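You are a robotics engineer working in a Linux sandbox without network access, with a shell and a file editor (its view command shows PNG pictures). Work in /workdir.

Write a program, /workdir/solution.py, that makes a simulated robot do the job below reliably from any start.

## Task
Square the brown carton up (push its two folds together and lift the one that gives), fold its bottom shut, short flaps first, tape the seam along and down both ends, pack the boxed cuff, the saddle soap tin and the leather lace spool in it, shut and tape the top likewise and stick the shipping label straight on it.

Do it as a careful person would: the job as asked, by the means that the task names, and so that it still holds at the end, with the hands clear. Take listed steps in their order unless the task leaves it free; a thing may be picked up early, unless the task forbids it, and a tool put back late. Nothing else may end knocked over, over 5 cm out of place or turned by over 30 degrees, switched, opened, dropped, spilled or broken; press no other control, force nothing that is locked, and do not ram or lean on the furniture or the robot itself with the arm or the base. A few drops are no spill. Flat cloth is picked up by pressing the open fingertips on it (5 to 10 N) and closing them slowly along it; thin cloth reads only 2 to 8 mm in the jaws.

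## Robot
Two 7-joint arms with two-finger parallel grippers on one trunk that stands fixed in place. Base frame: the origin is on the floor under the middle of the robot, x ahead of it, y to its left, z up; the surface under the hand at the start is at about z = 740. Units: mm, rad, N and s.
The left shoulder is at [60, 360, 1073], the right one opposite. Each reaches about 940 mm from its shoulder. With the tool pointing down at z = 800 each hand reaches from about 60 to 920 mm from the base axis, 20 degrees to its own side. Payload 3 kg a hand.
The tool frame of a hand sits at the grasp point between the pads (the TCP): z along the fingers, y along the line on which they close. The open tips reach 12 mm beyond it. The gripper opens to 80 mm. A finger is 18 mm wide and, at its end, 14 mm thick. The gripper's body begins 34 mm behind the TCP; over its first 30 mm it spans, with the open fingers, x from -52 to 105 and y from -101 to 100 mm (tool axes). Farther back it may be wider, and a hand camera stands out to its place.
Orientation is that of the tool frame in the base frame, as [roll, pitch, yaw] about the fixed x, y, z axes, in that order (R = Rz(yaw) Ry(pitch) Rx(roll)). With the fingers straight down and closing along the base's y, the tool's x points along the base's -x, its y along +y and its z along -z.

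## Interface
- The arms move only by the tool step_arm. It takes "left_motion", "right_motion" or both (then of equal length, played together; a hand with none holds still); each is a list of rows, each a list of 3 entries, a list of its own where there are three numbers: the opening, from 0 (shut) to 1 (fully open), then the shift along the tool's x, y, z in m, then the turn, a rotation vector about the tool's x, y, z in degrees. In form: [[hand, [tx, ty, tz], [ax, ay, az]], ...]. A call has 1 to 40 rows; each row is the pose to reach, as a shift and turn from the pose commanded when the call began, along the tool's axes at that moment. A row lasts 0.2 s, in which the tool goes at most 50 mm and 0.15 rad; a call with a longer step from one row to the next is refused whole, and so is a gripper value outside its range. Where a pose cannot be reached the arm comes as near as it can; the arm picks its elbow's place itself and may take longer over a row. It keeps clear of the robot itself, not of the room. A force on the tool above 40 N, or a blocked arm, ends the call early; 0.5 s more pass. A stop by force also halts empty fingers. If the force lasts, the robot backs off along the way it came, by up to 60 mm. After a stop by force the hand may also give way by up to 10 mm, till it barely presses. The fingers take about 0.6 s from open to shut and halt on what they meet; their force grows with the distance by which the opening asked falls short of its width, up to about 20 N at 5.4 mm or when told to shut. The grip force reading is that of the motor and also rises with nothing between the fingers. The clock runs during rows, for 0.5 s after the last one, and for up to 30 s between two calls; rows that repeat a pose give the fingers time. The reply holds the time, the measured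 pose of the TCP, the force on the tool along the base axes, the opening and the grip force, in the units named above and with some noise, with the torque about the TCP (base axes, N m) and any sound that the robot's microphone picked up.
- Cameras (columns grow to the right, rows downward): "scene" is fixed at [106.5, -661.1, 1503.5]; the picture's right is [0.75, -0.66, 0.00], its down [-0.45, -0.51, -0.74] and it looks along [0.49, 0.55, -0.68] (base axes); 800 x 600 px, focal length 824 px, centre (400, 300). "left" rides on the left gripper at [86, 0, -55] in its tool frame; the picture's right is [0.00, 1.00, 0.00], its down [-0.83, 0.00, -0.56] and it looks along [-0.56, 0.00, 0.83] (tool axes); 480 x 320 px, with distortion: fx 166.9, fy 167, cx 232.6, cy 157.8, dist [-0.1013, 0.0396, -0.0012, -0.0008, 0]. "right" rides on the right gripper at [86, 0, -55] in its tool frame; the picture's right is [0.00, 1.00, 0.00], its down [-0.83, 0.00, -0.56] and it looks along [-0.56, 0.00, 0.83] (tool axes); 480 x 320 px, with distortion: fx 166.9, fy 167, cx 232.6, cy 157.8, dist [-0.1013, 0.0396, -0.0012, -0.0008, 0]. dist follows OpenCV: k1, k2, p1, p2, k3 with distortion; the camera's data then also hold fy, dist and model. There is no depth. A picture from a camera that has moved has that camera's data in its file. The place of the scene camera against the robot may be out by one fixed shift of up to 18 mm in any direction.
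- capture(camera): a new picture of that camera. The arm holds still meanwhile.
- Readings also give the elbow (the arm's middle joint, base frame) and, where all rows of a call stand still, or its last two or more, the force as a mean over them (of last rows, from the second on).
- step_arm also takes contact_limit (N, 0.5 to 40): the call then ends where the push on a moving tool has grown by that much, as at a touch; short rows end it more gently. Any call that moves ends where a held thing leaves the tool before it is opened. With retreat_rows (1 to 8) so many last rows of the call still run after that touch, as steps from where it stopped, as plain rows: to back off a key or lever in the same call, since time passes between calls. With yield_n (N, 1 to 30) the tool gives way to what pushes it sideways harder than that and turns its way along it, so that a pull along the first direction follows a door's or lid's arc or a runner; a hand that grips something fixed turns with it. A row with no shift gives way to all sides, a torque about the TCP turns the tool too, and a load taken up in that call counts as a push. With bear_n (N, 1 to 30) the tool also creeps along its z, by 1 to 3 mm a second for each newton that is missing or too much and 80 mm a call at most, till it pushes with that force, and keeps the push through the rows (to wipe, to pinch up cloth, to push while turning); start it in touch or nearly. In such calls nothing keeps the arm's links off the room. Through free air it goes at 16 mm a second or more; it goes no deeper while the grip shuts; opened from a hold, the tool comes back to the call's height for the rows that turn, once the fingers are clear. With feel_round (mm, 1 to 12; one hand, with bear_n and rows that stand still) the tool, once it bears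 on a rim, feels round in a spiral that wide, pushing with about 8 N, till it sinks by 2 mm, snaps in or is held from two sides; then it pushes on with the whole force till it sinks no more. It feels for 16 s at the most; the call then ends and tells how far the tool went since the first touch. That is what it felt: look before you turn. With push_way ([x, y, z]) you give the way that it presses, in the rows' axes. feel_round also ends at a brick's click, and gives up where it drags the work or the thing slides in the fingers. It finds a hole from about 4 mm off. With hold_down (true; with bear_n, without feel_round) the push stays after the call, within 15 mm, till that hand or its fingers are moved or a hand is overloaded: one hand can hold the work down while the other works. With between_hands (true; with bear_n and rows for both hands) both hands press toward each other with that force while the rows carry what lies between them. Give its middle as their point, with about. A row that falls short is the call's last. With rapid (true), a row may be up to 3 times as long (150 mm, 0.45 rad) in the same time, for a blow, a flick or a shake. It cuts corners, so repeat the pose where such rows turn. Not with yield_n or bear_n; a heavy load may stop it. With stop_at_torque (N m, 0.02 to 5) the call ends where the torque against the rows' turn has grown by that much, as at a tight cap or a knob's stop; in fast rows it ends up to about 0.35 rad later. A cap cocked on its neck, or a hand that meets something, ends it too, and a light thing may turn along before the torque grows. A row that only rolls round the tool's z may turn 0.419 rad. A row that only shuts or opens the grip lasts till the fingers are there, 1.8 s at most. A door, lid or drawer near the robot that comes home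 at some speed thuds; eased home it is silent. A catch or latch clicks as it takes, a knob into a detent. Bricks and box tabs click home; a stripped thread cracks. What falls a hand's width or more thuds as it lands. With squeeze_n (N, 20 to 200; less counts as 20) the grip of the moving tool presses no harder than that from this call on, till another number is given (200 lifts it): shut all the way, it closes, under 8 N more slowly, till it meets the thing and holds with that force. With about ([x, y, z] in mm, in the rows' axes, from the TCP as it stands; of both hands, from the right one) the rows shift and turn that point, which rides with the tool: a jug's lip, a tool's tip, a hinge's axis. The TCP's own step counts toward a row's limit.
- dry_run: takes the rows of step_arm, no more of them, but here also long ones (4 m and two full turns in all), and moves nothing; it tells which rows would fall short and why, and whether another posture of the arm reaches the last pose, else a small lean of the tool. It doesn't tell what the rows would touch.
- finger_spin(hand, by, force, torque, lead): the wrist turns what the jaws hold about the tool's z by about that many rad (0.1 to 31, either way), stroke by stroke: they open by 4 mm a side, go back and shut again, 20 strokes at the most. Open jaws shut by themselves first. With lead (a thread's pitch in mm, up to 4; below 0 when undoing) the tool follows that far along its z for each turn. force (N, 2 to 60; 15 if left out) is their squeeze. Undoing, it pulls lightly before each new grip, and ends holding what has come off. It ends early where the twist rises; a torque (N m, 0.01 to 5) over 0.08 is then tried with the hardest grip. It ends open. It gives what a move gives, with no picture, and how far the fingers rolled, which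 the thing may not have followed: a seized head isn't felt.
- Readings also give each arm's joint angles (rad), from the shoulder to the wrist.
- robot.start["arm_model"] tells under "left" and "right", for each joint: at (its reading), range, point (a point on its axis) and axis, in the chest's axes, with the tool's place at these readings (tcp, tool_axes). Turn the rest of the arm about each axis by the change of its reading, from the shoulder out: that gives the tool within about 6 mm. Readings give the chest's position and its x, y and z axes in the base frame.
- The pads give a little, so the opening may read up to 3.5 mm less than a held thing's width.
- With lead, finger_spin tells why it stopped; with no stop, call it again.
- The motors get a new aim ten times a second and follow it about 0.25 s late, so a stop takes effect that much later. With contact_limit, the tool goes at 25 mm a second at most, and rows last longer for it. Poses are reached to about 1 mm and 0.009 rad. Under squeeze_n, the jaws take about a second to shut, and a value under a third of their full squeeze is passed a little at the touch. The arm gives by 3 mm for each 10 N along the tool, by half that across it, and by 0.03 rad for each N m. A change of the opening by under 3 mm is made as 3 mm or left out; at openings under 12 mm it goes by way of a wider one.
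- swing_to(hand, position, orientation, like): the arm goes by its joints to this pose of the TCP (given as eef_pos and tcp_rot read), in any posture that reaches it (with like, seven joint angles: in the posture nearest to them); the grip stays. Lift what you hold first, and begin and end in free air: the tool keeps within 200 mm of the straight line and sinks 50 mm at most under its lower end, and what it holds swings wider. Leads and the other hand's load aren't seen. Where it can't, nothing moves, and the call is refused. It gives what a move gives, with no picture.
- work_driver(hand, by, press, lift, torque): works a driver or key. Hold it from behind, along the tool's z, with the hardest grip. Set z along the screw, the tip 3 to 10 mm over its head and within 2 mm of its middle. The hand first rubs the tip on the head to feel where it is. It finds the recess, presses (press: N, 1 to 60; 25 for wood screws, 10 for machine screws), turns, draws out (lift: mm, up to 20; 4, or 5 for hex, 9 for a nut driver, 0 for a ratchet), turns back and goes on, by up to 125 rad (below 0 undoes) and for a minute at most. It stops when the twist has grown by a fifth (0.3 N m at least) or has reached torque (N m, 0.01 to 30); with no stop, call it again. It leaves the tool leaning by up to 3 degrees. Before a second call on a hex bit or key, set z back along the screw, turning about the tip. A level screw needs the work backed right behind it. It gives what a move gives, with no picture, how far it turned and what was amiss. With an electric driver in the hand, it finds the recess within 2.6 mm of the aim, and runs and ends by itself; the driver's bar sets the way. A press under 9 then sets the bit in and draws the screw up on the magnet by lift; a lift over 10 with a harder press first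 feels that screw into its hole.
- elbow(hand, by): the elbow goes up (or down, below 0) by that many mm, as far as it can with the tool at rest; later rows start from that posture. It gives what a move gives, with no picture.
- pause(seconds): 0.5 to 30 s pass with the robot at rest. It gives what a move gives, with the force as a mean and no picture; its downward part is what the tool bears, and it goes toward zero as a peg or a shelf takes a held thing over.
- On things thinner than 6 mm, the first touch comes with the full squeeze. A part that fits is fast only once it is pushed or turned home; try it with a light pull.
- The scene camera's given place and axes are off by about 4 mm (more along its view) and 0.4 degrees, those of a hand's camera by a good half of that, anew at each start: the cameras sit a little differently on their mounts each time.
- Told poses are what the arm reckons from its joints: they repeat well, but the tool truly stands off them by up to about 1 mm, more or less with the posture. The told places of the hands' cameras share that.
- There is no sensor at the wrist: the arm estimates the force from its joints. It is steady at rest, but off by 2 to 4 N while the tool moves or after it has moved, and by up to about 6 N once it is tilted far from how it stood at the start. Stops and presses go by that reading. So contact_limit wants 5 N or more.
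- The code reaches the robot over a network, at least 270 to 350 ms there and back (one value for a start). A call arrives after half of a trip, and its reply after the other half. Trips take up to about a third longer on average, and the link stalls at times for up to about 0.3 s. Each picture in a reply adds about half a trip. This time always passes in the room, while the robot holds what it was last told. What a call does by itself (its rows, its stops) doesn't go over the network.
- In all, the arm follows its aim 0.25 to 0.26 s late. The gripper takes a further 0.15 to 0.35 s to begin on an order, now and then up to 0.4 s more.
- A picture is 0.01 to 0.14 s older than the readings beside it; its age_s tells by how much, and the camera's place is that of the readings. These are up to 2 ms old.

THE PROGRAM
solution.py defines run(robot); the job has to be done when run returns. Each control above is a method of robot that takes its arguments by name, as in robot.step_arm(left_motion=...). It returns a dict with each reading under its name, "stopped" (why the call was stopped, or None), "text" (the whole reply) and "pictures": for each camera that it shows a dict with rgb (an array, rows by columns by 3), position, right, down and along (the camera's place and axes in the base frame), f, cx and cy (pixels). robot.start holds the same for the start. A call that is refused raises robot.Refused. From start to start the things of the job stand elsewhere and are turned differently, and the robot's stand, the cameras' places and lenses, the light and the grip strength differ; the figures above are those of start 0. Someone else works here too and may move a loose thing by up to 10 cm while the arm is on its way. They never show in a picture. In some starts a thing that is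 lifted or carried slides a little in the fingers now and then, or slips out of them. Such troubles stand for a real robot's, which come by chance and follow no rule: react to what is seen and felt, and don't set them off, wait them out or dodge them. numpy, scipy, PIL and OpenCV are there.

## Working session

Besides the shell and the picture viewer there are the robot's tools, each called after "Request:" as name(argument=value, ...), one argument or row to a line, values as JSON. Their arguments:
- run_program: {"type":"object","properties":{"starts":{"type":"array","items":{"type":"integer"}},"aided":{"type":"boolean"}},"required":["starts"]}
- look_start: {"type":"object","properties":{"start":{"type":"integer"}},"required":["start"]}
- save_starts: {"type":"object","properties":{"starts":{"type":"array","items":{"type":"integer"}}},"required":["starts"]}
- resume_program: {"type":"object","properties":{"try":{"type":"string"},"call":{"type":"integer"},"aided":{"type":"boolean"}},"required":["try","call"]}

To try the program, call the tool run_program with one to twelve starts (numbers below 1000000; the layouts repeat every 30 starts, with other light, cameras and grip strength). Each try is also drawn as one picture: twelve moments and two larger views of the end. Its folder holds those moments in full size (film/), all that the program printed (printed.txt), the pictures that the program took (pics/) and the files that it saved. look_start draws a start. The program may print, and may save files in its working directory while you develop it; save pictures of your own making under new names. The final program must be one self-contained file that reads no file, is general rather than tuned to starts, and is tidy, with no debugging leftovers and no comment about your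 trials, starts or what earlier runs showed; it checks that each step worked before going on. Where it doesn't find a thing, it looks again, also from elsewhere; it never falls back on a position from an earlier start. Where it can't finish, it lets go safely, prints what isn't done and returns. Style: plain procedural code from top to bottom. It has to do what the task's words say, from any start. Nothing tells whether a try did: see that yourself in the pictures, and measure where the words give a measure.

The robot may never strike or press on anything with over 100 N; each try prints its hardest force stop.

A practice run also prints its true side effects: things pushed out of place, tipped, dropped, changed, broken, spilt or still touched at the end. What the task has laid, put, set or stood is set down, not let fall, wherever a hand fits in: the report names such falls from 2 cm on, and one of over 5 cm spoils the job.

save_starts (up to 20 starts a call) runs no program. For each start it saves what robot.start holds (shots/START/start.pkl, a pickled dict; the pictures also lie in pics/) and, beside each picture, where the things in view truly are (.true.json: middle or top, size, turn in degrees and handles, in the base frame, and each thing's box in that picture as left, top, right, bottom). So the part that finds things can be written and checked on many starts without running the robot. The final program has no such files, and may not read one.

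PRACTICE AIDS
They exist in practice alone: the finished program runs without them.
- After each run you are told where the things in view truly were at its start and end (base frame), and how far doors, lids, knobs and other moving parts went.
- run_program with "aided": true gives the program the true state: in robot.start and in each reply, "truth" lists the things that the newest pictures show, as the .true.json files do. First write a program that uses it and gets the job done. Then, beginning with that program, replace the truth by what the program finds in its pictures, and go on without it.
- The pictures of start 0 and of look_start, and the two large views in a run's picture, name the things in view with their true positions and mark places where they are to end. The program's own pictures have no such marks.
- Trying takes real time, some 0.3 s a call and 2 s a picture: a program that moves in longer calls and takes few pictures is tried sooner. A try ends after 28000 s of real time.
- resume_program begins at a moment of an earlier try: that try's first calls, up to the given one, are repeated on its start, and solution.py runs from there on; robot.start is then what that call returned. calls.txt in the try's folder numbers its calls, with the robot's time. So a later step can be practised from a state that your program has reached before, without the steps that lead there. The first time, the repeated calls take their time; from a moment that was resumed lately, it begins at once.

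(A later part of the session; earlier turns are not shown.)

```bash
cd /workdir; cat src/2_sight.py
```

```text
# ---------------------------------------------------------------- shapes

CUFF, TIN, SPOOL = "boxed cuff", "saddle soap tin", "leather lace spool"
GOODS = {CUFF: (85, 55, 36), TIN: (54, 54, 27), SPOOL: (50, 50, 36)}
SPREAD = 38                 # how far the long top flaps stay leaning out while the carton is packed
LABEL_LONG, LABEL_WIDE, LABEL_TOP, TAB = 114.0, 76.0, TABLE + 75, 38.0

# A shape is a colour, the height of its main outline and convex solids: along it, to its left, and height.
Shape = collections.namedtuple("Shape", "colour height solids")
Sighting = collections.namedtuple("Sighting", "centre along match pose")


def block(xs, ys, zs):
    return np.array(list(itertools.product(xs, ys, zs)), float)


def slab(length, width, low, high):
    return block((-length / 2, length / 2), (-width / 2, width / 2), (low, high))


def disc(radius, centre):
    return np.array([centre + radius * heading(angle) for angle in range(0, 360, 15)])


def open_carton(mid, short, long):
    """The carton with its short and long upper flaps folded in by these angles."""
    solids = []
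    for out, half, width, hinge, angle in ((X, HALF_LONG, HALF_WIDE, 47, short), (Y, HALF_WIDE, HALF_LONG, 51, long)):
        for side in (out, -out):
            edge = np.array([half * side + way * (width - CARD) * np.cross(Z, side) for way in (-1, 1)])
            top = edge + (mid + hinge) * Z
            solids += [np.vstack([edge + TABLE * Z, top]),
                       np.vstack([top, top + FLAP * (Z * cos(angle) - side * sin(angle))])]
    if mid == MID_ON_BOTTOM:
        solids.append(slab(2 * HALF_LONG, 2 * HALF_WIDE, TABLE, TABLE))
    return Shape("card", mid + 51 + FLAP * min(cos(short), cos(long)), solids)


FLAT = Shape("card", FLAT_TOP, [slab(FLAT_LONG, FLAT_WIDE, FLAT_TOP - 3, FLAT_TOP)])
LYING = Shape("card", TABLE + 157, [slab(217, FLAT_WIDE, TABLE, TABLE + 157)])
STANDING, BOTTOM_UP = open_carton(MID_ON_FLAPS, 0, 0), open_carton(MID_ON_FLAPS, 90, 90)
UPRIGHT, SHUT = open_carton(MID_ON_BOTTOM, 0, 0), open_carton(MID_ON_BOTTOM, 90, 90)
SPREAD_OPEN = open_carton(MID_ON_BOTTOM, 0, -SPREAD)
ON_ITS_END = Shape("card", TABLE + 217, [block((-126, 53), (-78, 78), (TABLE, TABLE + 217))])
GUN = Shape("red", TABLE + 50, [disc(38, vec(75, 28, TABLE + 55)),
                                block((-114, 15), (-11, 11), (TABLE + 15, TABLE + 43))])
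FALLEN_SPOOL = Shape("leather", TABLE + 25, [slab(29, 42, TABLE + 25, TABLE + 25)])
LABEL = Shape("white", LABEL_TOP, [slab(LABEL_LONG, LABEL_WIDE, LABEL_TOP, LABEL_TOP)])


# ---------------------------------------------------------------- seeing

CAMERA = vec(86, 0, -55)
CAMERA_TILT = 34
LOOK_PITCH = 19             # with the hand pitched by this much, what lies under the camera is clear of the fingers
SURE = 0.5                  # the least match that counts as found
camera_error = {hand: np.zeros(3) for hand in HANDS}


def ramp(value, no, yes):
    return np.clip(2 * (value - no) / (yes - no) - 1, -1, 1)


def likeness(colour, warm, green, light):
    """From -1 to 1: how well pixels match a colour. Warmth, greenness and lightness count from the table's blue."""
    tests = {"table": [(warm, 0.22, 0.08)],
             "card": [(warm, 0.2, 0.8), (green, -0.25, -0.1)],
             "magenta": [(green, -0.05, -0.35), (warm, 1.3, 1.0)],
             "red": [(green, -0.04, -0.24), (warm, 0.3, 0.8)],
             "leather": [(warm, 0.5, 1.0), (light, 0.1, -0.3)],
             "pale": [(warm, 0.08, 0.28), (warm, 0.92, 0.72), (light, -0.4, 0.2), (green, -0.2, -0.1)],
             "gold": [(warm, 0.1, 0.3), (green + 0.3 * light, 0.1, 0.2)],
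             "white": [(warm, 0.08, 0.22), (warm, 0.85, 0.6), (light, -0.3, 0.6)]}
    return np.min([ramp(*test) for test in tests[colour]], axis=0)


def with_colours(picture):
    red, green, blue = np.log(cv2.GaussianBlur(np.float32(picture["rgb"]), (0, 0), 0.5) + 6).transpose(2, 0, 1)
    colours = np.dstack([red - blue, green - (red + blue) / 2, (red + green + blue) / 3])
    lit = colours[colours[..., 2] > 3.5]
    bluest = lit[lit[:, 0] < np.percentile(lit[:, 0], 6) + 0.06]
    return {**picture, "colours": colours - np.median(bluest, axis=0)}


def snap(hand):
    picture = with_colours(take_in(robot.capture(camera=hand))["pictures"][hand])
    return {**picture, "position": picture["position"] + facing(hand) @ camera_error[hand], "gap": gap(hand)}


def top_view(picture, origin, reach, scale):
    """The colours on the level plane round the origin (columns along x, rows along y), and where they are seen."""
    steps = np.arange(-round(reach * scale), round(reach * scale) + 1) / scale
    rays = origin + steps[None, :, None] * X + steps[:, None, None] * Y - picture["position"]
    depth = np.maximum(rays @ picture["along"], 1)
    x, y = rays @ picture["right"] / depth, rays @ picture["down"] / depth
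    k1, k2, p1, p2, k3 = picture["dist"]
    r2 = np.minimum(x * x + y * y, 4)
    stretch = 1 + r2 * (k1 + r2 * (k2 + r2 * k3))
    column = picture["cx"] + picture["f"] * (x * stretch + 2 * p1 * x * y + p2 * (r2 + 2 * x * x))
    row = picture["cy"] + picture["fy"] * (y * stretch + 2 * p2 * x * y + p1 * (r2 + 2 * y * y))
    past_the_hand = (y < 0.22) | (y < 0.7) & (np.abs(x) < picture["gap"] / 200 - 0.05)
    seen = past_the_hand & (r2 < 4) & (row > 1) & (column > 1) & (column < picture["rgb"].shape[1] - 2)
    view = cv2.remap(picture["colours"], np.float32(column), np.float32(row), cv2.INTER_LINEAR)
    return view.transpose(2, 0, 1), np.float32(seen)


def silhouette(picture, shape, pose, origin, reach, scale):
    """The shape at a pose, as top_view would show it. Card gives, so the pose may also stretch and shear it."""
    x, y, yaw, longer, wider, shear = pose
    axes = np.array([(1 + longer) * heading(yaw), (1 + wider) * heading(yaw + 90 + shear), Z])
    eye, half = picture["position"], round(reach * scale)
    mask = np.zeros((2 * half + 1, 2 * half + 1), np.uint8)
    for solid in shape.solids:
        rays = solid @ axes + vec(x, y, 0) - eye
        pixels = (eye + rays * (origin[2] - eye[2]) / rays[:, 2:] - origin)[:, :2] * scale + half
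        cv2.fillConvexPoly(mask, cv2.convexHull(np.int32(np.round(16 * pixels))), 1, cv2.LINE_8, 4)
    return mask


def colour_map(picture, colour, origin, reach, scale):
    """The likeness to a colour in a top view, with fine print closed over."""
    view, seen = top_view(picture, origin, reach, scale)
    return cv2.morphologyEx(np.float32(likeness(colour, *view)), cv2.MORPH_CLOSE, brush(round(3 * scale))) * seen, seen


def blur(image, seen, sigma):
    return cv2.GaussianBlur(image * seen, (0, 0), sigma) / (cv2.GaussianBlur(seen, (0, 0), sigma) + 1e-3)


def brush(radius):
    return cv2.getStructuringElement(cv2.MORPH_ELLIPSE, (2 * radius + 1, 2 * radius + 1))


def with_border(mask, width):
    """Weights that sum to one inside the mask and to minus one in a band round it."""
    band = cv2.dilate(mask, brush(width)) - mask
    return np.float32(mask / max(mask.sum(), 1) - band / max(band.sum(), 1))


def extent(shape):
    """The radius of a shape, and the reach of a top view that takes in the shape and its surroundings."""
    radius = max(np.hypot(*solid[:, :2].T).max() for solid in shape.solids)
    return radius, 1.35 * radius + 25


def match(picture, shape, pose):
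    """From -1 to 1: how well the shape at this pose stands out in the picture."""
    radius, size = extent(shape)
    origin, scale = level(pose, shape.height), min(3.0, 200 / radius)
    weights = with_border(silhouette(picture, shape, pose, origin, size, scale), round(12 * scale))
    return (weights * colour_map(picture, shape.colour, origin, size, scale)[0]).sum() / 2


def locate(picture, shape, guess, reach, yaws=(0,), allowed=None):
    """Fit a shape to the picture within reach of the guess, starting from the best of these yaws."""
    radius, size = extent(shape)
    pose, scale = guess, min(0.5, 70 / radius)
    for stray in (reach, 15):
        origin = level(pose, shape.height)
        colour, best = colour_map(picture, shape.colour, origin, size + stray, scale)[0], -np.inf
        for yaw in yaws:
            mask = silhouette(picture, shape, (*origin[:2], yaw, 0, 0, 0), origin, size, scale)
            scores = cv2.matchTemplate(colour, with_border(mask, round(12 * scale)), cv2.TM_CCORR)
            steps = (np.arange(len(scores)) - len(scores) // 2) / scale
            xs, ys = np.meshgrid(origin[0] + steps, origin[1] + steps)
            if allowed:
                scores[~allowed(xs, ys)] = -2
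            if scores.max() > best:
                best, pose = scores.max(), vec(xs.flat[scores.argmax()], ys.flat[scores.argmax()], yaw, 0, 0, 0)

    origin, scale = level(pose, shape.height), min(3.0, 200 / radius)
    colour, seen = colour_map(picture, shape.colour, origin, size, scale)
    edges = (blur(colour, seen, scale) - blur(colour, seen, 6 * scale)) * seen
    steps, stiffness = np.diag([4, 4, 200 / radius, -0.03, -0.03, 2]), 15
    if len(yaws) == 1:  # a round lid, whose rim may or may not shine
        steps, stiffness = np.vstack([steps[:2], (0, 0, 0, 0.1, 0.1, 0)]), 1
    elif shape.colour != "card":
        steps = steps[:3]
    elif len(shape.solids) == 1:
        steps = steps[:5]

    def misfit(change):
        tried = pose + change @ steps
        inside = silhouette(picture, shape, tried, origin, size, scale) > 0
        return edges[inside].sum() * (stiffness * tried[3:5] @ tried[3:5] - 1)

    for _ in range(2):
        simplex = np.vstack([np.eye(len(steps)), np.zeros(len(steps))]) - 0.25
        pose = pose + minimize(misfit, simplex[-1], method="Nelder-Mead",
                               options={"initial_simplex": simplex, "xatol": 0.02, "fatol": np.inf}).x @ steps
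    return Sighting(level(pose, TABLE), heading(pose[2]), match(picture, shape, pose), pose)


def look(hand, target, distance, yaw=0):
    """A picture of the target from this far above, taken with the hand pitched as suits the arm."""
    def pose(pitch):
        R = rot(Z, yaw) @ rot(Y, pitch) @ DOWN
        return target + distance * (Z - sin(LOOK_PITCH - pitch) * heading(yaw)) - R @ CAMERA, R

    def strain(one):
        return max(posture(hand, [(level(one[0], max(one[0][2], FREE)), one[1]), one])[0], 0.03)

    p, R = min(map(pose, LOOK_PITCH + vec(0, -9, 9, -19, -29)), key=strain)
    other = HANDS[hand == "left"]
    if apart(place(other), p) < 330:
        park(other)
    with contextlib.suppress(Unfinished):  # a picture from short of that place serves as well
        hover(hand, [(p, R)], 1)
        go(hand, p, rest=1)
    return snap(hand)


def views(hand, target, distance):
    """Pictures of the target: first from straight above, then, as long as more are wanted, from elsewhere."""
    for x, y, farther in ((0, 0, 0), (0, 0, 70), (0, 130, 40), (0, -130, 40), (90, 0, 40), (-60, 0, 40)):
        yield look(hand, target + vec(x, y, 0), distance + farther)


def find(what, hand, shape, guess, distance, reach, yaws=(0,), allowed=None):
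    for picture in views(hand, level(guess, shape.height), distance):
        sighting = locate(picture, shape, guess, reach, yaws, allowed)
        if sighting.match > SURE:
            return sighting
    raise Unfinished(f"the {what} was not found")


def about(along, degrees, step=4):
    return yaw_of(along) + np.arange(-degrees, degrees + 1, step)


def calibrate(hand, shape, centre, along, distance):
    """Learn how the camera sits on its mount: its error turns with the hand, while the thing lies still."""
    for _ in range(3):
        terms, places = [], []
        for yaw in (-80, 0, 80):
            picture = look(hand, level(centre, shape.height), distance, yaw)
            centre = locate(picture, shape, centre, 110, about(along, 20)).centre
            terms.append(np.hstack([np.eye(2), rot(Z, yaw)[:2, :2]]))
            places.append(centre[:2])
        solution, misfit = np.linalg.lstsq(np.vstack(terms), np.hstack(places), rcond=None)[:2]
        log("calibrate", hand, solution.round(1), misfit.round(1))
        if misfit[0] < 12:
            camera_error[hand] -= (rot(Y, LOOK_PITCH) @ DOWN).T @ vec(*solution[2:], 0)
            return


# ---------------------------------------------------------------- finding things

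TABLE_WIDTH, BENCH_DEPTH = 1240, 400


def bare_table(picture, origin, reach, share):
    """The x and y of points, 2 mm apart, on each stretch of bare table with this share of the largest one's size."""
    blue = np.uint8(colour_map(picture, "table", origin, reach, 0.5)[0] > 0)
    _, patches, sizes, _ = cv2.connectedComponentsWithStats(cv2.morphologyEx(blue, cv2.MORPH_OPEN, brush(3)))
    areas = np.r_[0, sizes[1:, cv2.CC_STAT_AREA]]
    rows, columns = np.nonzero(areas[patches] > share * areas.max())
    return origin[0] - reach + 2 * columns, origin[1] - reach + 2 * rows


def find_table_edges():
    """The x of the table's front edge and the y of its left edge."""
    origin = vec(430, 330, TABLE)
    for picture in views("left", origin, 480):
        xs, ys = bare_table(picture, origin, 480, 0.5)
        if len(xs) > 20000:
            return np.percentile(xs, 2), np.percentile(ys, 99.8)
    raise Unfinished("the table was not found")


def find_leaflet(room):
    """A point on the foot of the leaflet that stands behind the bench, and the way it leans."""
    origin = vec(room["front"] + BENCH_DEPTH, room["middle"], TABLE)
    for picture in views("left", origin, 400):
        xs, ys = bare_table(picture, origin, 260, 0.1)
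        rows = np.unique(ys[np.abs(ys - origin[1]) < 140])
        if len(rows) > 80:
            ends = np.array([xs[ys == y].max() for y in rows])
            slope, x = theilslopes(ends, rows - origin[1], method="joint")[:2]
            if np.median(np.abs(ends - x - slope * (rows - origin[1]))) < 4:
                return vec(x, origin[1], TABLE), unit(vec(1, -slope, 0))
    raise Unfinished("the leaflet was not found")


def on_bench(room, taken=()):
    """A test for places on the front part of the table that are not near any of the taken (place, radius)."""
    def test(xs, ys):
        free = (xs > room["front"]) & (xs < room["front"] + BENCH_DEPTH)
        free &= np.abs(ys - room["middle"]) < TABLE_WIDTH / 2
        for point, radius in taken:
            free &= apart((xs, ys), point) > radius
        return free
    return test


def locate_goods(picture, name, guess, reach, allowed=None, floor=TABLE):
    """Fit one of the goods to the picture. A round one that shows no pale lid may be the tin, lying upside down."""
    top = floor + GOODS[name][2]
    if name == CUFF:
        shape = Shape("magenta", top, [slab(*GOODS[name][:2], floor, top)])
        return locate(picture, shape, guess, reach, range(0, 180, 10), allowed)
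    for colour, radius in (("pale", 23 if name == TIN else 25), ("gold", 27)):
        sighting = locate(picture, Shape(colour, top, [disc(radius, top * Z)]), guess, reach, (0,), allowed)
        if sighting.match > SURE:
            break
    return sighting


def gold_rim(guess):
    """How yellow the rim of the round lid at this place is, from close by. That tells the tin from the spool."""
    picture = look("left", level(guess, TABLE + 30), 210)
    centre = locate_goods(picture, SPOOL, guess, 20).centre
    green = top_view(picture, level(centre, TABLE + 30), 30, 1)[0][1]
    radius = np.hypot(*np.mgrid[-30:31, -30:31])
    log("rim", centre.round(), np.percentile(green[(radius > 21) & (radius < 29)], 90).round(2))
    return np.percentile(green[(radius > 21) & (radius < 29)], 90)


def carton_hides(picture, point, room):
    """Tells whether the picture shows the open carton where this point would be."""
    if not room["box"]:
        return False
    centre, along = room["box"]
    return silhouette(picture, SPREAD_OPEN, (*centre[:2], yaw_of(along), 0, 0, 0), level(point, TABLE + 25), 1, 1).any()


def find_goods(room):
    """Look over the left half of the bench for the goods that are not packed yet."""
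    guess = vec(room["front"] + 200, room["middle"] + 290, TABLE)
    taken, missing = [(room["box"][0], 100)] if room["box"] else [], list(room["goods"])
    for picture in views("left", guess + 36 * Z, 440):
        for name in missing[:]:
            sighting = locate_goods(picture, name, guess, 380, on_bench(room, taken))
            if sighting.match > SURE:
                room["goods"][name] = sighting[:2]
                taken.append((sighting.centre, 40))
                missing.remove(name)
        if missing == [SPOOL]:
            sighting = locate(picture, FALLEN_SPOOL, guess, 380, range(0, 180, 15), on_bench(room, taken))
            log("fallen?", sighting.centre.round(), round(sighting.match, 2), carton_hides(picture, sighting.centre, room))
            if sighting.match > 0.65 and not carton_hides(picture, sighting.centre, room):
                stand_spool_up(sighting.centre, room)
        if not missing:
            break
    need(not missing, f"the {' and the '.join(missing)} could not be found")
    if TIN in room["goods"] and gold_rim(room["goods"][TIN][0]) < gold_rim(room["goods"][SPOOL][0]):
        room["goods"].update({TIN: room["goods"][SPOOL], SPOOL: room["goods"][TIN]})


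def still_there(name, room):
    """Check from close by that one of the goods is where it should be; if not, look for the goods anew."""
    sighting = locate_goods(snap("left"), name, room["goods"][name][0], 20)
    if sighting.match > SURE and apart(sighting.centre, room["goods"][name][0]) < 22:
        room["goods"][name] = sighting[:2]
        return True
    find_goods(room)
    return False


def find_flat(room):
    """The middle of the flat carton and the way to its fold that gives, which lies away from the upper slots."""
    guess = room["flat"][0]
    for picture in views("left" if guess[1] > -20 else "right", level(guess, FLAT_TOP), 440):
        centre, along, quality, _ = locate(picture, FLAT, guess, 200, range(0, 180, 3), on_bench(room))
        light = top_view(picture, level(centre, FLAT_TOP), 140, 1)[0][2]

        def slot_darkness(way):
            points = np.int32(140.5 + block(range(-37, -22), (-115, -100, -85, -70, 70, 85, 100, 115), [0])
                              @ [way, np.cross(Z, way), Z])
            values = light[points[:, 1], points[:, 0]].reshape(15, 8)
            return np.median(values) - values.min(axis=0).mean()

        if quality > 0.65 and abs(slot_darkness(along) - slot_darkness(-along)) > 0.06:
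            return centre, max(along, -along, key=slot_darkness)
    raise Unfinished("the flat carton was not found")


def find_gun(room):
    """The grasp point on the gun's handle and the way its nose points, from where the hand is if that shows it."""
    guess = room["gun"][0]
    sighting = locate(snap("right"), GUN, guess, 30, about(room["gun"][1], 20))
    if sighting.match < 0.65:
        sighting = find("tape gun", "right", GUN, guess, 360, 250, range(0, 360, 6), on_bench(room))
    return sighting[:2]


def gun_droop():
    """How far the held gun has tipped nose down in the jaws, from where the edges of its handle meet in a picture."""
    for _ in range(4):
        picture = snap("right")
        lens = np.array([[picture["f"], 0, picture["cx"]], [0, picture["fy"], picture["cy"]], [0, 0, 1]])
        rgb = cv2.undistort(np.uint8(picture["rgb"]), lens, np.array(picture["dist"]))
        red, green, blue = np.log(cv2.GaussianBlur(np.float32(rgb), (0, 0), 0.7) + 6).transpose(2, 0, 1)
        handle = (green - (red + blue) / 2 < -0.14) | (red < 3)
        rows, middle = np.arange(10, 210), round(picture["cx"])
        widths = handle[rows, middle:].argmin(axis=1) + handle[rows, middle - 1::-1].argmin(axis=1) - 4
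        usable = (widths > 20) & (widths < 150)
        if usable.sum() > 30:
            rows, widths = rows[usable] - picture["cy"], widths[usable]
            slope, width = theilslopes(widths, rows, method="joint")[:2]
            droop = np.degrees(np.arctan2(-slope * picture["fy"], width)) - CAMERA_TILT
            if -5 < droop < 22 and np.median(np.abs(widths - width - slope * rows)) < 2:
                return droop
        go("right", place("right") + 25 * Z - 15 * Y, rest=2)
    raise Unfinished("the tape gun is not in the hand as it should be")


def find_label(room, guess, distance, reach):
    """The middle of the label on the feeder and the way from its free end into the feeder."""
    sighting = find("label", "right", LABEL, guess, distance, reach, range(-66, 67, 6), on_bench(room))
    return level(sighting.centre, LABEL_TOP), sighting.along


def find_box(room, *shapes):
    """Note where the carton stands now. Returns which of the shapes it has, and the picture from above."""
    centre, along = room["box"]
    height = max(shape.height for shape in shapes)
    for picture in views("left", level(centre, height), 310):
        sightings = [locate(picture, shape, centre, 110, about(along, 28)) for shape in shapes]
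        matches = vec(*[sighting.match for sighting in sightings])
        if len(shapes) > 1:
            # From the side, a shape of the wrong height no longer fits.
            side_view = look("left", level(centre + 130 * Y, height), 290)
            log("top", matches.round(2))
            matches = (matches + [match(side_view, shape, seen.pose) for shape, seen in zip(shapes, sightings)]) / 2
        log("box", matches.argmax(), matches.round(2))
        if matches.max() > 0.6:
            room["box"] = sightings[matches.argmax()][:2]
            if apart(room["box"][0], centre) < 60:
                return shapes[matches.argmax()], picture
            centre, along = room["box"]
    raise Unfinished("the carton was not found in the shape it should have")


def bare_seam(room, mid):
    """The length of the shut seam that shows no tape. Tape is warmer in colour than card, or paler where it shines."""
    centre, along = room["box"]
    bare, across = np.arange(-90, 91, 10), (-10, -7, 7, 10, -55, -48, 48, 55)
    for shift in (130 * Y, 60 * X - 110 * Y):
        picture = look("left", level(centre + shift, mid + 53), 290)
        warm = top_view(picture, level(centre, mid + 53), 130, 1)[0][0]
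        points = np.int32(130.5 + block(bare, across, [0]) @ [along, np.cross(Z, along), Z])
        seam, card = np.median(warm[points[:, 1], points[:, 0]].reshape(-1, 2, 4), axis=2).T
        log("seam", (seam - card).round(1))
        bare = bare[np.abs(seam - card) < 0.14]
        if not len(bare):
            break
    return 10 * len(bare)


def survey(room):
    """Find the table, the leaflet and all things of the job."""
    front, left = find_table_edges()
    room.update(front=front, left=left, middle=left - TABLE_WIDTH / 2)
    room["leaflet"] = find_leaflet(room)
    find_goods(room)
    room["flat"] = (vec(front + 200, room["middle"], TABLE), -Y)
    room["flat"] = find_flat(room)
    right_half = vec(front + 180, room["middle"] - 340, TABLE)
    room["gun"] = find("tape gun", "right", GUN, right_half, 420, 300, range(0, 360, 6), on_bench(room))[:2]
    room["gun home"] = room["gun"]
    room["label"] = find_label(room, right_half + 90 * X, 380, 300)
    calibrate("right", LABEL, *room["label"], 190)
```

```bash
cd /workdir; sed -n 1,420p src/3_job.py
```

```text
# ---------------------------------------------------------------- the goods

DEPTHS = {CUFF: (10, 3), TIN: (10, 3), SPOOL: (17, 3)}  # grasp heights under the top: the spool's core or flange
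HAND_OUTLINE = np.array(
    [(x, y, z) for x in (-9, 9) for y in (-54, -40, 40, 54) for z in (12, -10)]
    + [(x, y, z) for x in (-31, 31) for y in (-104, 104) for z in (-34, -110)]
    + [(-52, 0, -43), (108, 0, -48), (108, 0, -80)]
    + [(60 * cos(a), 60 * sin(a), -200) for a in range(0, 360, 45)], float)


def outside_block(points, centre, along, half, top):
    """How far points lie outside an upright block."""
    offset = points - centre
    over = np.column_stack([np.abs(offset @ along) - half[0], np.abs(offset @ np.cross(Z, along)) - half[1],
                            points[:, 2] - top])
    return np.linalg.norm(np.maximum(over, 0), axis=1) + np.minimum(over.max(axis=1), 0)


def room_for_hand(p, R, name, room):
    """The least distance from the open hand to the things round the named one."""
    points = p + HAND_OUTLINE @ R.T
    foot, back = room["leaflet"]
    spare_cartons = vec(room["front"] + BENCH_DEPTH + 124, room["left"] - 190, TABLE)
    gaps = [((foot - points) @ back + 0.72 * (points[:, 2] - TABLE)).min() * 0.81 + 10,
            outside_block(points, spare_cartons, X, (126, 186), TABLE + 42).min(),
            room["left"] + 50 - (p - 420 * R[:, 2])[1]]  # the wrist and the wall beside the table
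    for other, (centre, along) in room["goods"].items():
        if other != name:
            length, width, height = GOODS[other]
            gaps.append(outside_block(points, centre, along, (length / 2, width / 2), TABLE + height).min())
    if room["box"]:
        gaps.append(outside_block(points, *room["box"], (HALF_LONG + 5, HALF_WIDE + 50), TABLE + 180).min())
    else:
        gaps.append(outside_block(points, *room["flat"], (FLAT_LONG / 2, FLAT_WIDE / 2), FLAT_TOP).min() + 8)
    return min(gaps)


def goods_tool(yaw, lean, roll=0):
    """Fingers down and closing across the yaw, leaning about their closing line and rolled about the other."""
    return rot(Z, yaw) @ rot(X, roll) @ rot(Y, lean) @ DOWN


def halfway_round(goal, lean):
    """The left hand's orientation halfway to the goal, on the way that unwinds the wrist."""
    wound = np.degrees(now["left_joint angles"][6]) + yaw_of(place("left") - BASE["left"])
    yaw = wound + wrap(yaw_of(facing("left")[:, 1]) - 90 - wound)
    return goods_tool((yaw + wrap(yaw_of(goal[:, 1]) - 90)) / 2, lean)


def backed_off(p, R, distance):
    return p - distance * R[:, 2], R


def choose_grasp(name, room, leans, blocked):
    """The best grasp that keeps clear of the neighbours, suits the arm and is unlike those that were blocked."""
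    centre, along = room["goods"][name]
    (length, width, height), depths = GOODS[name], DEPTHS[name]
    yaws = [yaw_of(along), yaw_of(-along)] if length > width else range(-90, 91, 15)
    options = []
    for yaw, lean, roll, depth in itertools.product(yaws, leans, (0, -15, 15), depths):
        p, R = level(centre, TABLE + height - depth), goods_tool(yaw, lean, roll)
        score = min(room_for_hand(p, R, name, room), 14) + depth / 3
        score -= abs(yaw) / 45 + 5 * (abs(yaw) > 135) + (abs(lean - leans[0]) + abs(roll)) / 8
        score -= 20 * sum(apart(p, other) < 10 and abs(R[:, 1] @ closing) > cos(40) for other, closing in blocked)
        if (p + HAND_OUTLINE @ R.T)[:, 2].min() > TABLE + 1:
            options.append((score, p, R, lean))
    for _, p, R, lean in sorted(options, key=lambda option: -option[0]):
        if posture("left", [backed_off(p, R, 110), (p + 42 * Z, R), (p, R)])[0] < 0.3:
            return p, R, lean
    raise Unfinished(f"the {name} is out of reach")


def holds_goods():
    return 32 < gap("left") < 60


def pick_up(name, room, leans):
    """Take one of the goods in the left hand and lift it a little. Returns the grasp."""
    blocked = []
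    for _ in range(8):
        expected = room["goods"][name]
        p, R, lean = choose_grasp(name, room, leans, blocked)
        if np.linalg.norm(p - place("left")) > 160 or np.trace(facing("left").T @ R) < 2.5:
            hover("left", [backed_off(p, R, 110), (p, R)], 1, TABLE + 230)
        go("left", (*backed_off(p, R, 110), 1), rest=1)
        if not still_there(name, room):
            continue
        centre, along = room["goods"][name]
        turn = wrap(yaw_of(along) - yaw_of(expected[1]), 180)
        if apart(centre, p) > 8 or abs(turn) > 8:
            continue
        p, R = level(centre, p[2]), rot(Z, turn) @ R
        if go("left", backed_off(p, R, 55)) and go("left", p, step=12, contact_limit=10):
            grip("left", 0)
            go("left", p + 42 * Z, step=15, rest=1)
            if holds_goods():
                return p, R, lean
            if gap("left") > 10:
                touch("left", p)
            grip("left", 1)
        else:
            blocked.append((p, R[:, 1]))
        go("left", backed_off(p, R, 110))
    raise Unfinished(f"the {name} could not be picked up")


def put_down(p, R):
    """Lower what the left hand holds till it stands, let go and back off."""
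    go("left", (p + 12 * Z, R))
    touch("left", p - 3 * Z)
    grip("left", 1)
    go("left", backed_off(p, R, 110), rest=1)


def stand_spool_up(guess, room):
    """Take the spool that lies on its side, tip it most of the way over and let it settle on a flange."""
    sighting = locate(look("left", level(guess, TABLE + 25), 210), FALLEN_SPOOL, guess, 40, range(0, 180, 10))
    if sighting.match < 0.65:
        return
    p = level(sighting.centre, TABLE + 25)

    def trouble(pose):
        return posture("left", [backed_off(*pose, 110), pose])[0] - min(room_for_hand(*pose, SPOOL, room), 10) / 10

    taking = min(((p, goods_tool(yaw_of(way * sighting.along), -12)) for way in (1, -1)), key=trouble)
    yaw = yaw_of(-taking[1][:, 0])
    tipped = min(((p + 6 * Z, goods_tool(yaw + turn, 50)) for turn in (0, -30, 30, -60, 60, -90, 90)), key=trouble)
    hover("left", [backed_off(*taking, 110), taking, tipped], 1, TABLE + 230)
    go("left", backed_off(*taking, 110), backed_off(*taking, 55))
    if go("left", p, step=12, contact_limit=10):
        grip("left", 0)
        go("left", p + 20 * Z, (p + 20 * Z, tipped[1]), step=15, turn=0.1)
        touch("left", p + 2 * Z)
        grip("left", 1)
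    clear = backed_off(place("left"), facing("left"), 50)[0]
    go("left", clear, clear + 100 * Z)


def set_aside(name, spot, room):
    """Carry one of the goods, low over the table, to a spot."""
    for _ in range(4):
        from_p, _, lean = pick_up(name, room, (20, 34, 0, -20))
        p, R = level(spot, from_p[2]), goods_tool(0, lean)
        go("left", ((from_p + p) / 2 + 42 * Z, halfway_round(R, lean)), (p + 42 * Z, R), step=25, turn=0.1)
        if not holds_goods():
            find_goods(room)
            continue
        put_down(p, R)
        room["goods"][name] = (level(spot, TABLE), X)
        if still_there(name, room):
            return
    raise Unfinished(f"the {name} could not be set aside")


def clear_the_bench(room):
    """Stand the goods in a row along the table's left edge, out of the way of the hands."""
    near_to_far = sorted(GOODS, key=lambda name: room["goods"][name][0][0])
    for name in sorted(GOODS, key=lambda name: -room["goods"][name][0][1]):
        set_aside(name, vec(room["front"] + 85 + 120 * near_to_far.index(name), room["left"] - 62, 0), room)


# ---------------------------------------------------------------- squaring the carton

def pressing_poses(centre, yaw):
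    """Both hands with their shut tips on the flat carton, on a line through its middle."""
    poses = []
    for hand in HANDS:
        out = rot(Z, yaw) @ SIDE[hand]
        poses.append((level(centre + 98 * out, FLAT_TOP + 14), tool(-Z * cos(12) - out * sin(12), out), 0))
    return poses


def before_leaflet(room, y, distance):
    """The place at this y that lies that far in front of the leaflet's foot, or as near to it as suits the arms."""
    foot, back = room["leaflet"]
    return vec(np.clip(foot[0] - (y - foot[1]) * back[1] / back[0] - distance, 430, 490), y, TABLE)


def slide_flat(room):
    """Slide and turn the flat carton under both hands till it lies clear of everything, its folds left and right."""
    gun, nose = room["gun"]
    goal = before_leaflet(room, max(room["middle"] + 80, (gun + 195 * nose)[1] + 310, room["label"][0][1] + 390), 200)
    for _ in range(8):
        centre, along = room["flat"] = find_flat(room)
        turn = wrap(-90 - yaw_of(along))
        if apart(centre, goal) < 15 and abs(turn) < 3:
            return
        stroke = np.clip(turn, -60, 60)
        end = goal - np.interp(abs(turn), (15, 55), (0, 50)) * X
        start = pressing_poses(centre, -stroke / 2)
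        hover_both(list(zip(start, pressing_poses(end, stroke / 2))), 0, TABLE + 230)
        together([[(p + 12 * Z, R) for p, R, _ in start]])
        sunk = []
        for hand, (p, _, _) in zip(HANDS, start):
            touch(hand, p - 10 * Z)
            sunk.append((place(hand)[2] - 2.5 - p[2]) * Z)
        way = []
        for share in np.linspace(0, 1, 9):
            middle = centre + (end - centre) * vec(min(1, 2.5 * share), share, 0)
            way.append([(p + low, R) for (p, R, _), low in zip(pressing_poses(middle, stroke * (share - 0.5)), sunk)])
        log("sunk", sunk[0][2].round(1), sunk[1][2].round(1), gap("left"), gap("right"))
        if min(low[2] for low in sunk) > -9:
            together(way, step=12)
            room["flat"] = (end, rot(Z, stroke) @ along)
        move({hand: [place(hand) + 100 * Z] for hand in HANDS})
    raise Unfinished("the flat carton could not be laid straight")


def open_flat(room):
    """Stop the left fold with one hand, push the right fold toward it and carry it up and over."""
    centre, along = room["flat"]
    centre = level(centre, TABLE)
    stop, upright = centre - 205 * along + 13.5 * Z, tool(-Z, -along)
    hook = (centre + 173 * along + 30 * Z, tool(-0.16 * along - Z, np.cross(along, Z)))
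    hover_both([[(stop, upright)], [hook]], 0.5, TABLE + 230)
    move({"left": [(stop + 60 * Z, None, 0.6), stop + 12 * Z], "right": [hook[0] + 60 * Z, hook[0]]})
    if not (go("left", stop, stop + 16 * along, step=5) and touch("right", hook[0] - 20 * Z, 5)):
        return
    go("right", place("right") + Z)
    if not touch("right", place("right") - 30 * along, 10):
        return
    stop, hinge = stop + 16 * along, place("right") - 150 * along

    def arc(angle):
        squeeze = np.interp(angle, (20, 24, 76, 82), (4, 2, 2, 6))
        return hinge + (150 - squeeze) * (along * cos(angle) + Z * sin(angle))

    def giving_way(angle):
        lean = np.interp(angle, (36, 66), (0, 22))
        return stop - 10 * sin(lean) * along + 7 * sin(lean) * Z, tool(along * sin(lean) - Z * cos(lean), -along)

    if not together([(giving_way(a), arc(a)) for a in [*range(0, 21, 2), *range(22, 83, 3)]], step=9, rest=2):
        return
    trace("open")
    go("left", place("left") - 20 * along + 40 * Z, place("left") - 60 * along + 70 * X + 150 * Z,
       (place("left") - 100 * along + 80 * X + 260 * Z, upright))
    go("right", *map(arc, [*range(86, 135, 4), 136]))
    wait(12)
    go("right", *[arc(a) + (2 if a > 92 else 11) * Z for a in range(130, 79, -5)])
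    go("right", place("right") + 40 * Z + 40 * along)


def square_up(room):
    """Open the flat carton into a tube that lies on the table."""
    slide_flat(room)
    calibrate("left", FLAT, *room["flat"], 440)
    for _ in range(4):
        slide_flat(room)
        open_flat(room)
        for hand in HANDS:
            rise(hand)
        centre, along = room["flat"]
        room["box"] = (centre - 50 * along, along)
        if find_box(room, LYING, FLAT)[0] is LYING:
            return
        room["flat"], room["box"] = room["box"], None
    raise Unfinished("the carton would not open")


# ---------------------------------------------------------------- turning the carton

def squeeze_poses(point, across, back, half, tilt=14):
    """Both hands, nearly level, with their tips on opposite walls and their cameras toward `back`."""
    poses = []
    for hand in HANDS:
        inward = -across * np.sign(across @ SIDE[hand])
        poses.append((point - inward * (half + 12 * cos(tilt) + 9 * sin(tilt)),
                      tool(inward * cos(tilt) - back * sin(tilt), back)))
    return poses


def quarter_turn(start, end, axis, half, corners, offset, first_roll):
    """Squeeze the carton between the hands, lift it and turn it by a right angle about a level axis.

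    start and end are the middle of its walls; corners and offset (where it is held) count from there.
    If the hold is lost on the way, the hands stop and leave it.
    """
    back = rot(axis, first_roll) @ Z
    askew = wrap(90 - yaw_of(axis), 180)

    def held(angle, lift, clear=-3.5):
        Q = rot(Z, askew * angle / 90) @ rot(axis, angle)
        middle = start + (end - start) * angle / 90
        middle[2] = TABLE + lift - min(Q[2] @ corner for corner in corners)
        return squeeze_poses(middle + Q @ offset, Q @ axis, Q @ back, half + clear)

    def squeeze():
        return np.linalg.norm(place("left") - place("right")) - np.linalg.norm(aim["left"][0] - aim["right"][0])

    hover_both(list(zip(held(0, 110, 60), held(0, 0), held(90, 0))), 0.8)
    together([held(0, 110, 60), held(0, 10, 30), held(0, 0, 10)])
    together([held(0, 0)], step=4, rest=2)
    firm = max(squeeze() - 3.3, 3)
    for angle in range(0, 91, 15):
        if not together([held(max(0, angle - 7), 14), held(angle, 14)], step=12, turn=0.09, rest=1) or squeeze() < firm:
            trace(f"lost at {angle}")
            together([held(angle, 14, 35)], step=10)
            break
    else:
        together([held(90, -2)], step=4, rest=2)
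        together([held(90, 0, 35)], step=10)
    move({hand: [place(hand) + 130 * Z + 25 * SIDE[hand]] for hand in HANDS})


def block_corners(*spans):
    return [sum(parts) for parts in itertools.product(*spans)]


def stand_bottom_up(room):
    """Stand the lying tube on its far flaps."""
    for _ in range(5):
        if find_box(room, LYING, STANDING)[0] is STANDING:
            return
        centre, along = room["box"]
        ahead = np.cross(Z, along)
        corners = block_corners((-126 * ahead, 126 * ahead), (-79 * Z, 79 * Z))
        quarter_turn(centre, room["spot"], -along, HALF_LONG + CARD / 2, corners, 25 * Z, -38)
        room["box"] = (room["spot"], along)
    raise Unfinished("the carton could not be stood on end")


def turn_upright(room):
    """Turn the carton from its open flaps over its far end onto its taped bottom."""
    for before, after in ((BOTTOM_UP, ON_ITS_END), (ON_ITS_END, UPRIGHT)):
        for _ in range(5):
            if find_box(room, before, after)[0] is after:
                break
            centre, along = room["box"]
            axis, half = np.cross(Z, along), HALF_WIDE + CARD / 2
            if before is BOTTOM_UP:
                corners = block_corners((-109 * along, 109 * along), (-126 * Z, 53 * Z))
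                quarter_turn(centre, room["spot"] + 30 * X, axis, half, corners, 0 * Z, -50)
            else:
                corners = block_corners((-126 * along, 53 * along), (-109 * Z, 109 * Z))
                quarter_turn(centre, room["spot"], axis, half, corners, 35 * Z - 15 * along, -76)
        else:
            raise Unfinished("the carton could not be turned upright")


def swivel(room, mid, short, spread, goal_along, aside=0):
    """Pinch the far or the left long flap, which leans out by `spread`, and turn the carton on or beside its spot."""
    spot = room["spot"] - aside * Y
    for _ in range(4):
        centre, along = room["box"]
        out, goal_out = (np.cross(Z, v) * np.sign(np.cross(Z, v) @ (X + Y)) for v in (along, goal_along))
        turn = wrap(yaw_of(goal_out) - yaw_of(out))
        if abs(turn) < 6 and apart(centre, spot) < 20:
            room["box"] = (centre, along * np.sign(along @ goal_along))
            return
        up = Z * cos(spread) + out * sin(spread)
        reach, R = HALF_WIDE * out + WALL / 2 * Z + 50 * up, tool(-up, np.cross(Z, out))
        lift = 12 * (mid == MID_ON_FLAPS)
        way = [(level(centre + (spot - centre) * share, mid) + rot(Z, turn * share) @ reach,
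                rot(Z, turn * share) @ R) for share in np.linspace(0, 1, 7)]
        hover("left", [backed_off(*way[0], 55), *way[::3]], 0.6)
        go("left", backed_off(*way[0], 55))
        if go("left", way[0][0], step=12, contact_limit=8):
            grip("left", 0)
            if 1 < gap("left") < 7:
                go("left", *[(p + lift * Z, R) for p, R in way], way[-1], step=20, turn=0.1)
                room["box"] = (spot, rot(Z, turn) @ along)
            grip("left", 0.6)
        go("left", backed_off(place("left"), facing("left"), 70))
        find_box(room, open_carton(mid, short, -spread))
    raise Unfinished("the carton could not be turned on the spot")


# ---------------------------------------------------------------- folding the flaps

def finger_on(point, R, normal, side):
    """Where the open hand stands when the tip of its finger on that side touches a plane at the point."""
    sign = np.sign(R[:, 1] @ side)
    corners = np.array([(x, sign * y, 12) for x in (-9, 9) for y in (40, 54)]) @ R.T
    middle = corners.mean(axis=0)
    return point - middle + normal * ((middle - corners) @ normal).max()


def folding_poses(hinges, across, half, angle, radius, tilt, splay=0, clear=2):
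    """Both hands, each with its inner finger on one of two facing flaps that are folded by this angle."""
    poses = []
    for hand in HANDS:
        out = across * np.sign(across @ SIDE[hand])
        toward = np.cross(Z, out) * -np.sign(np.cross(Z, out)[0])
        lean = out * cos(splay) - toward * sin(splay)
        R = tool(-lean * sin(tilt) - Z * cos(tilt), toward * cos(splay) + out * sin(splay))
        normal = out * cos(angle) + Z * sin(angle)
        point = hinges + half * out + radius * (Z * cos(angle) - out * sin(angle)) + clear * normal
        poses.append((finger_on(point, R, normal, -out), R, 1))
    return poses


def reach_behind_flaps(poses):
    hover_both([[pose] for pose in poses], 1)
    together([[(p + 50 * Z,) for p, _, _ in poses], poses])


def fold_short_flaps(centre, along, mid):
    """Fold both short flaps in together, and so far past flat that they stay about flat."""
    def at(angle, clear=2):
        radius = np.interp(angle, (0, 20, 45, 70, 90, 135), (66, 58, 48, 40, 36, 38))
        return folding_poses(level(centre, mid + 47), along, HALF_LONG, angle, radius,
                             np.interp(angle, (90, 130), (18, 8)), 15, clear)

    reach_behind_flaps(at(0, 20))
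    together([at(angle) for angle in [*range(0, 157, 10), 157]], step=15)
    wait(25)
    together([at(angle) for angle in (140, 120, 100, 80)], step=15)
    move({hand: [place(hand) + 130 * Z] for hand in HANDS})


def fold_long_flaps(centre, along, mid, spread):
    """Crease both long flaps down together. Let go, they stand about half open."""
    def at(angle, clear=2):
        radius = np.interp(angle, (0, 20, 45, 70), (66, 58, 46, 34))
        clear += np.interp(angle, (-45, -25), (4, 0))
        return folding_poses(level(centre, mid + 51), np.cross(Z, along), HALF_WIDE, angle, radius, 25, 0, clear)

    first = at(-spread, 2)
    reach_behind_flaps([(p + 22 * SIDE[hand], R, 1) for hand, (p, R, _) in zip(HANDS, first)])
    together([first] + [at(angle) for angle in range(-30, 91, 10) if angle > -spread], step=15)
```

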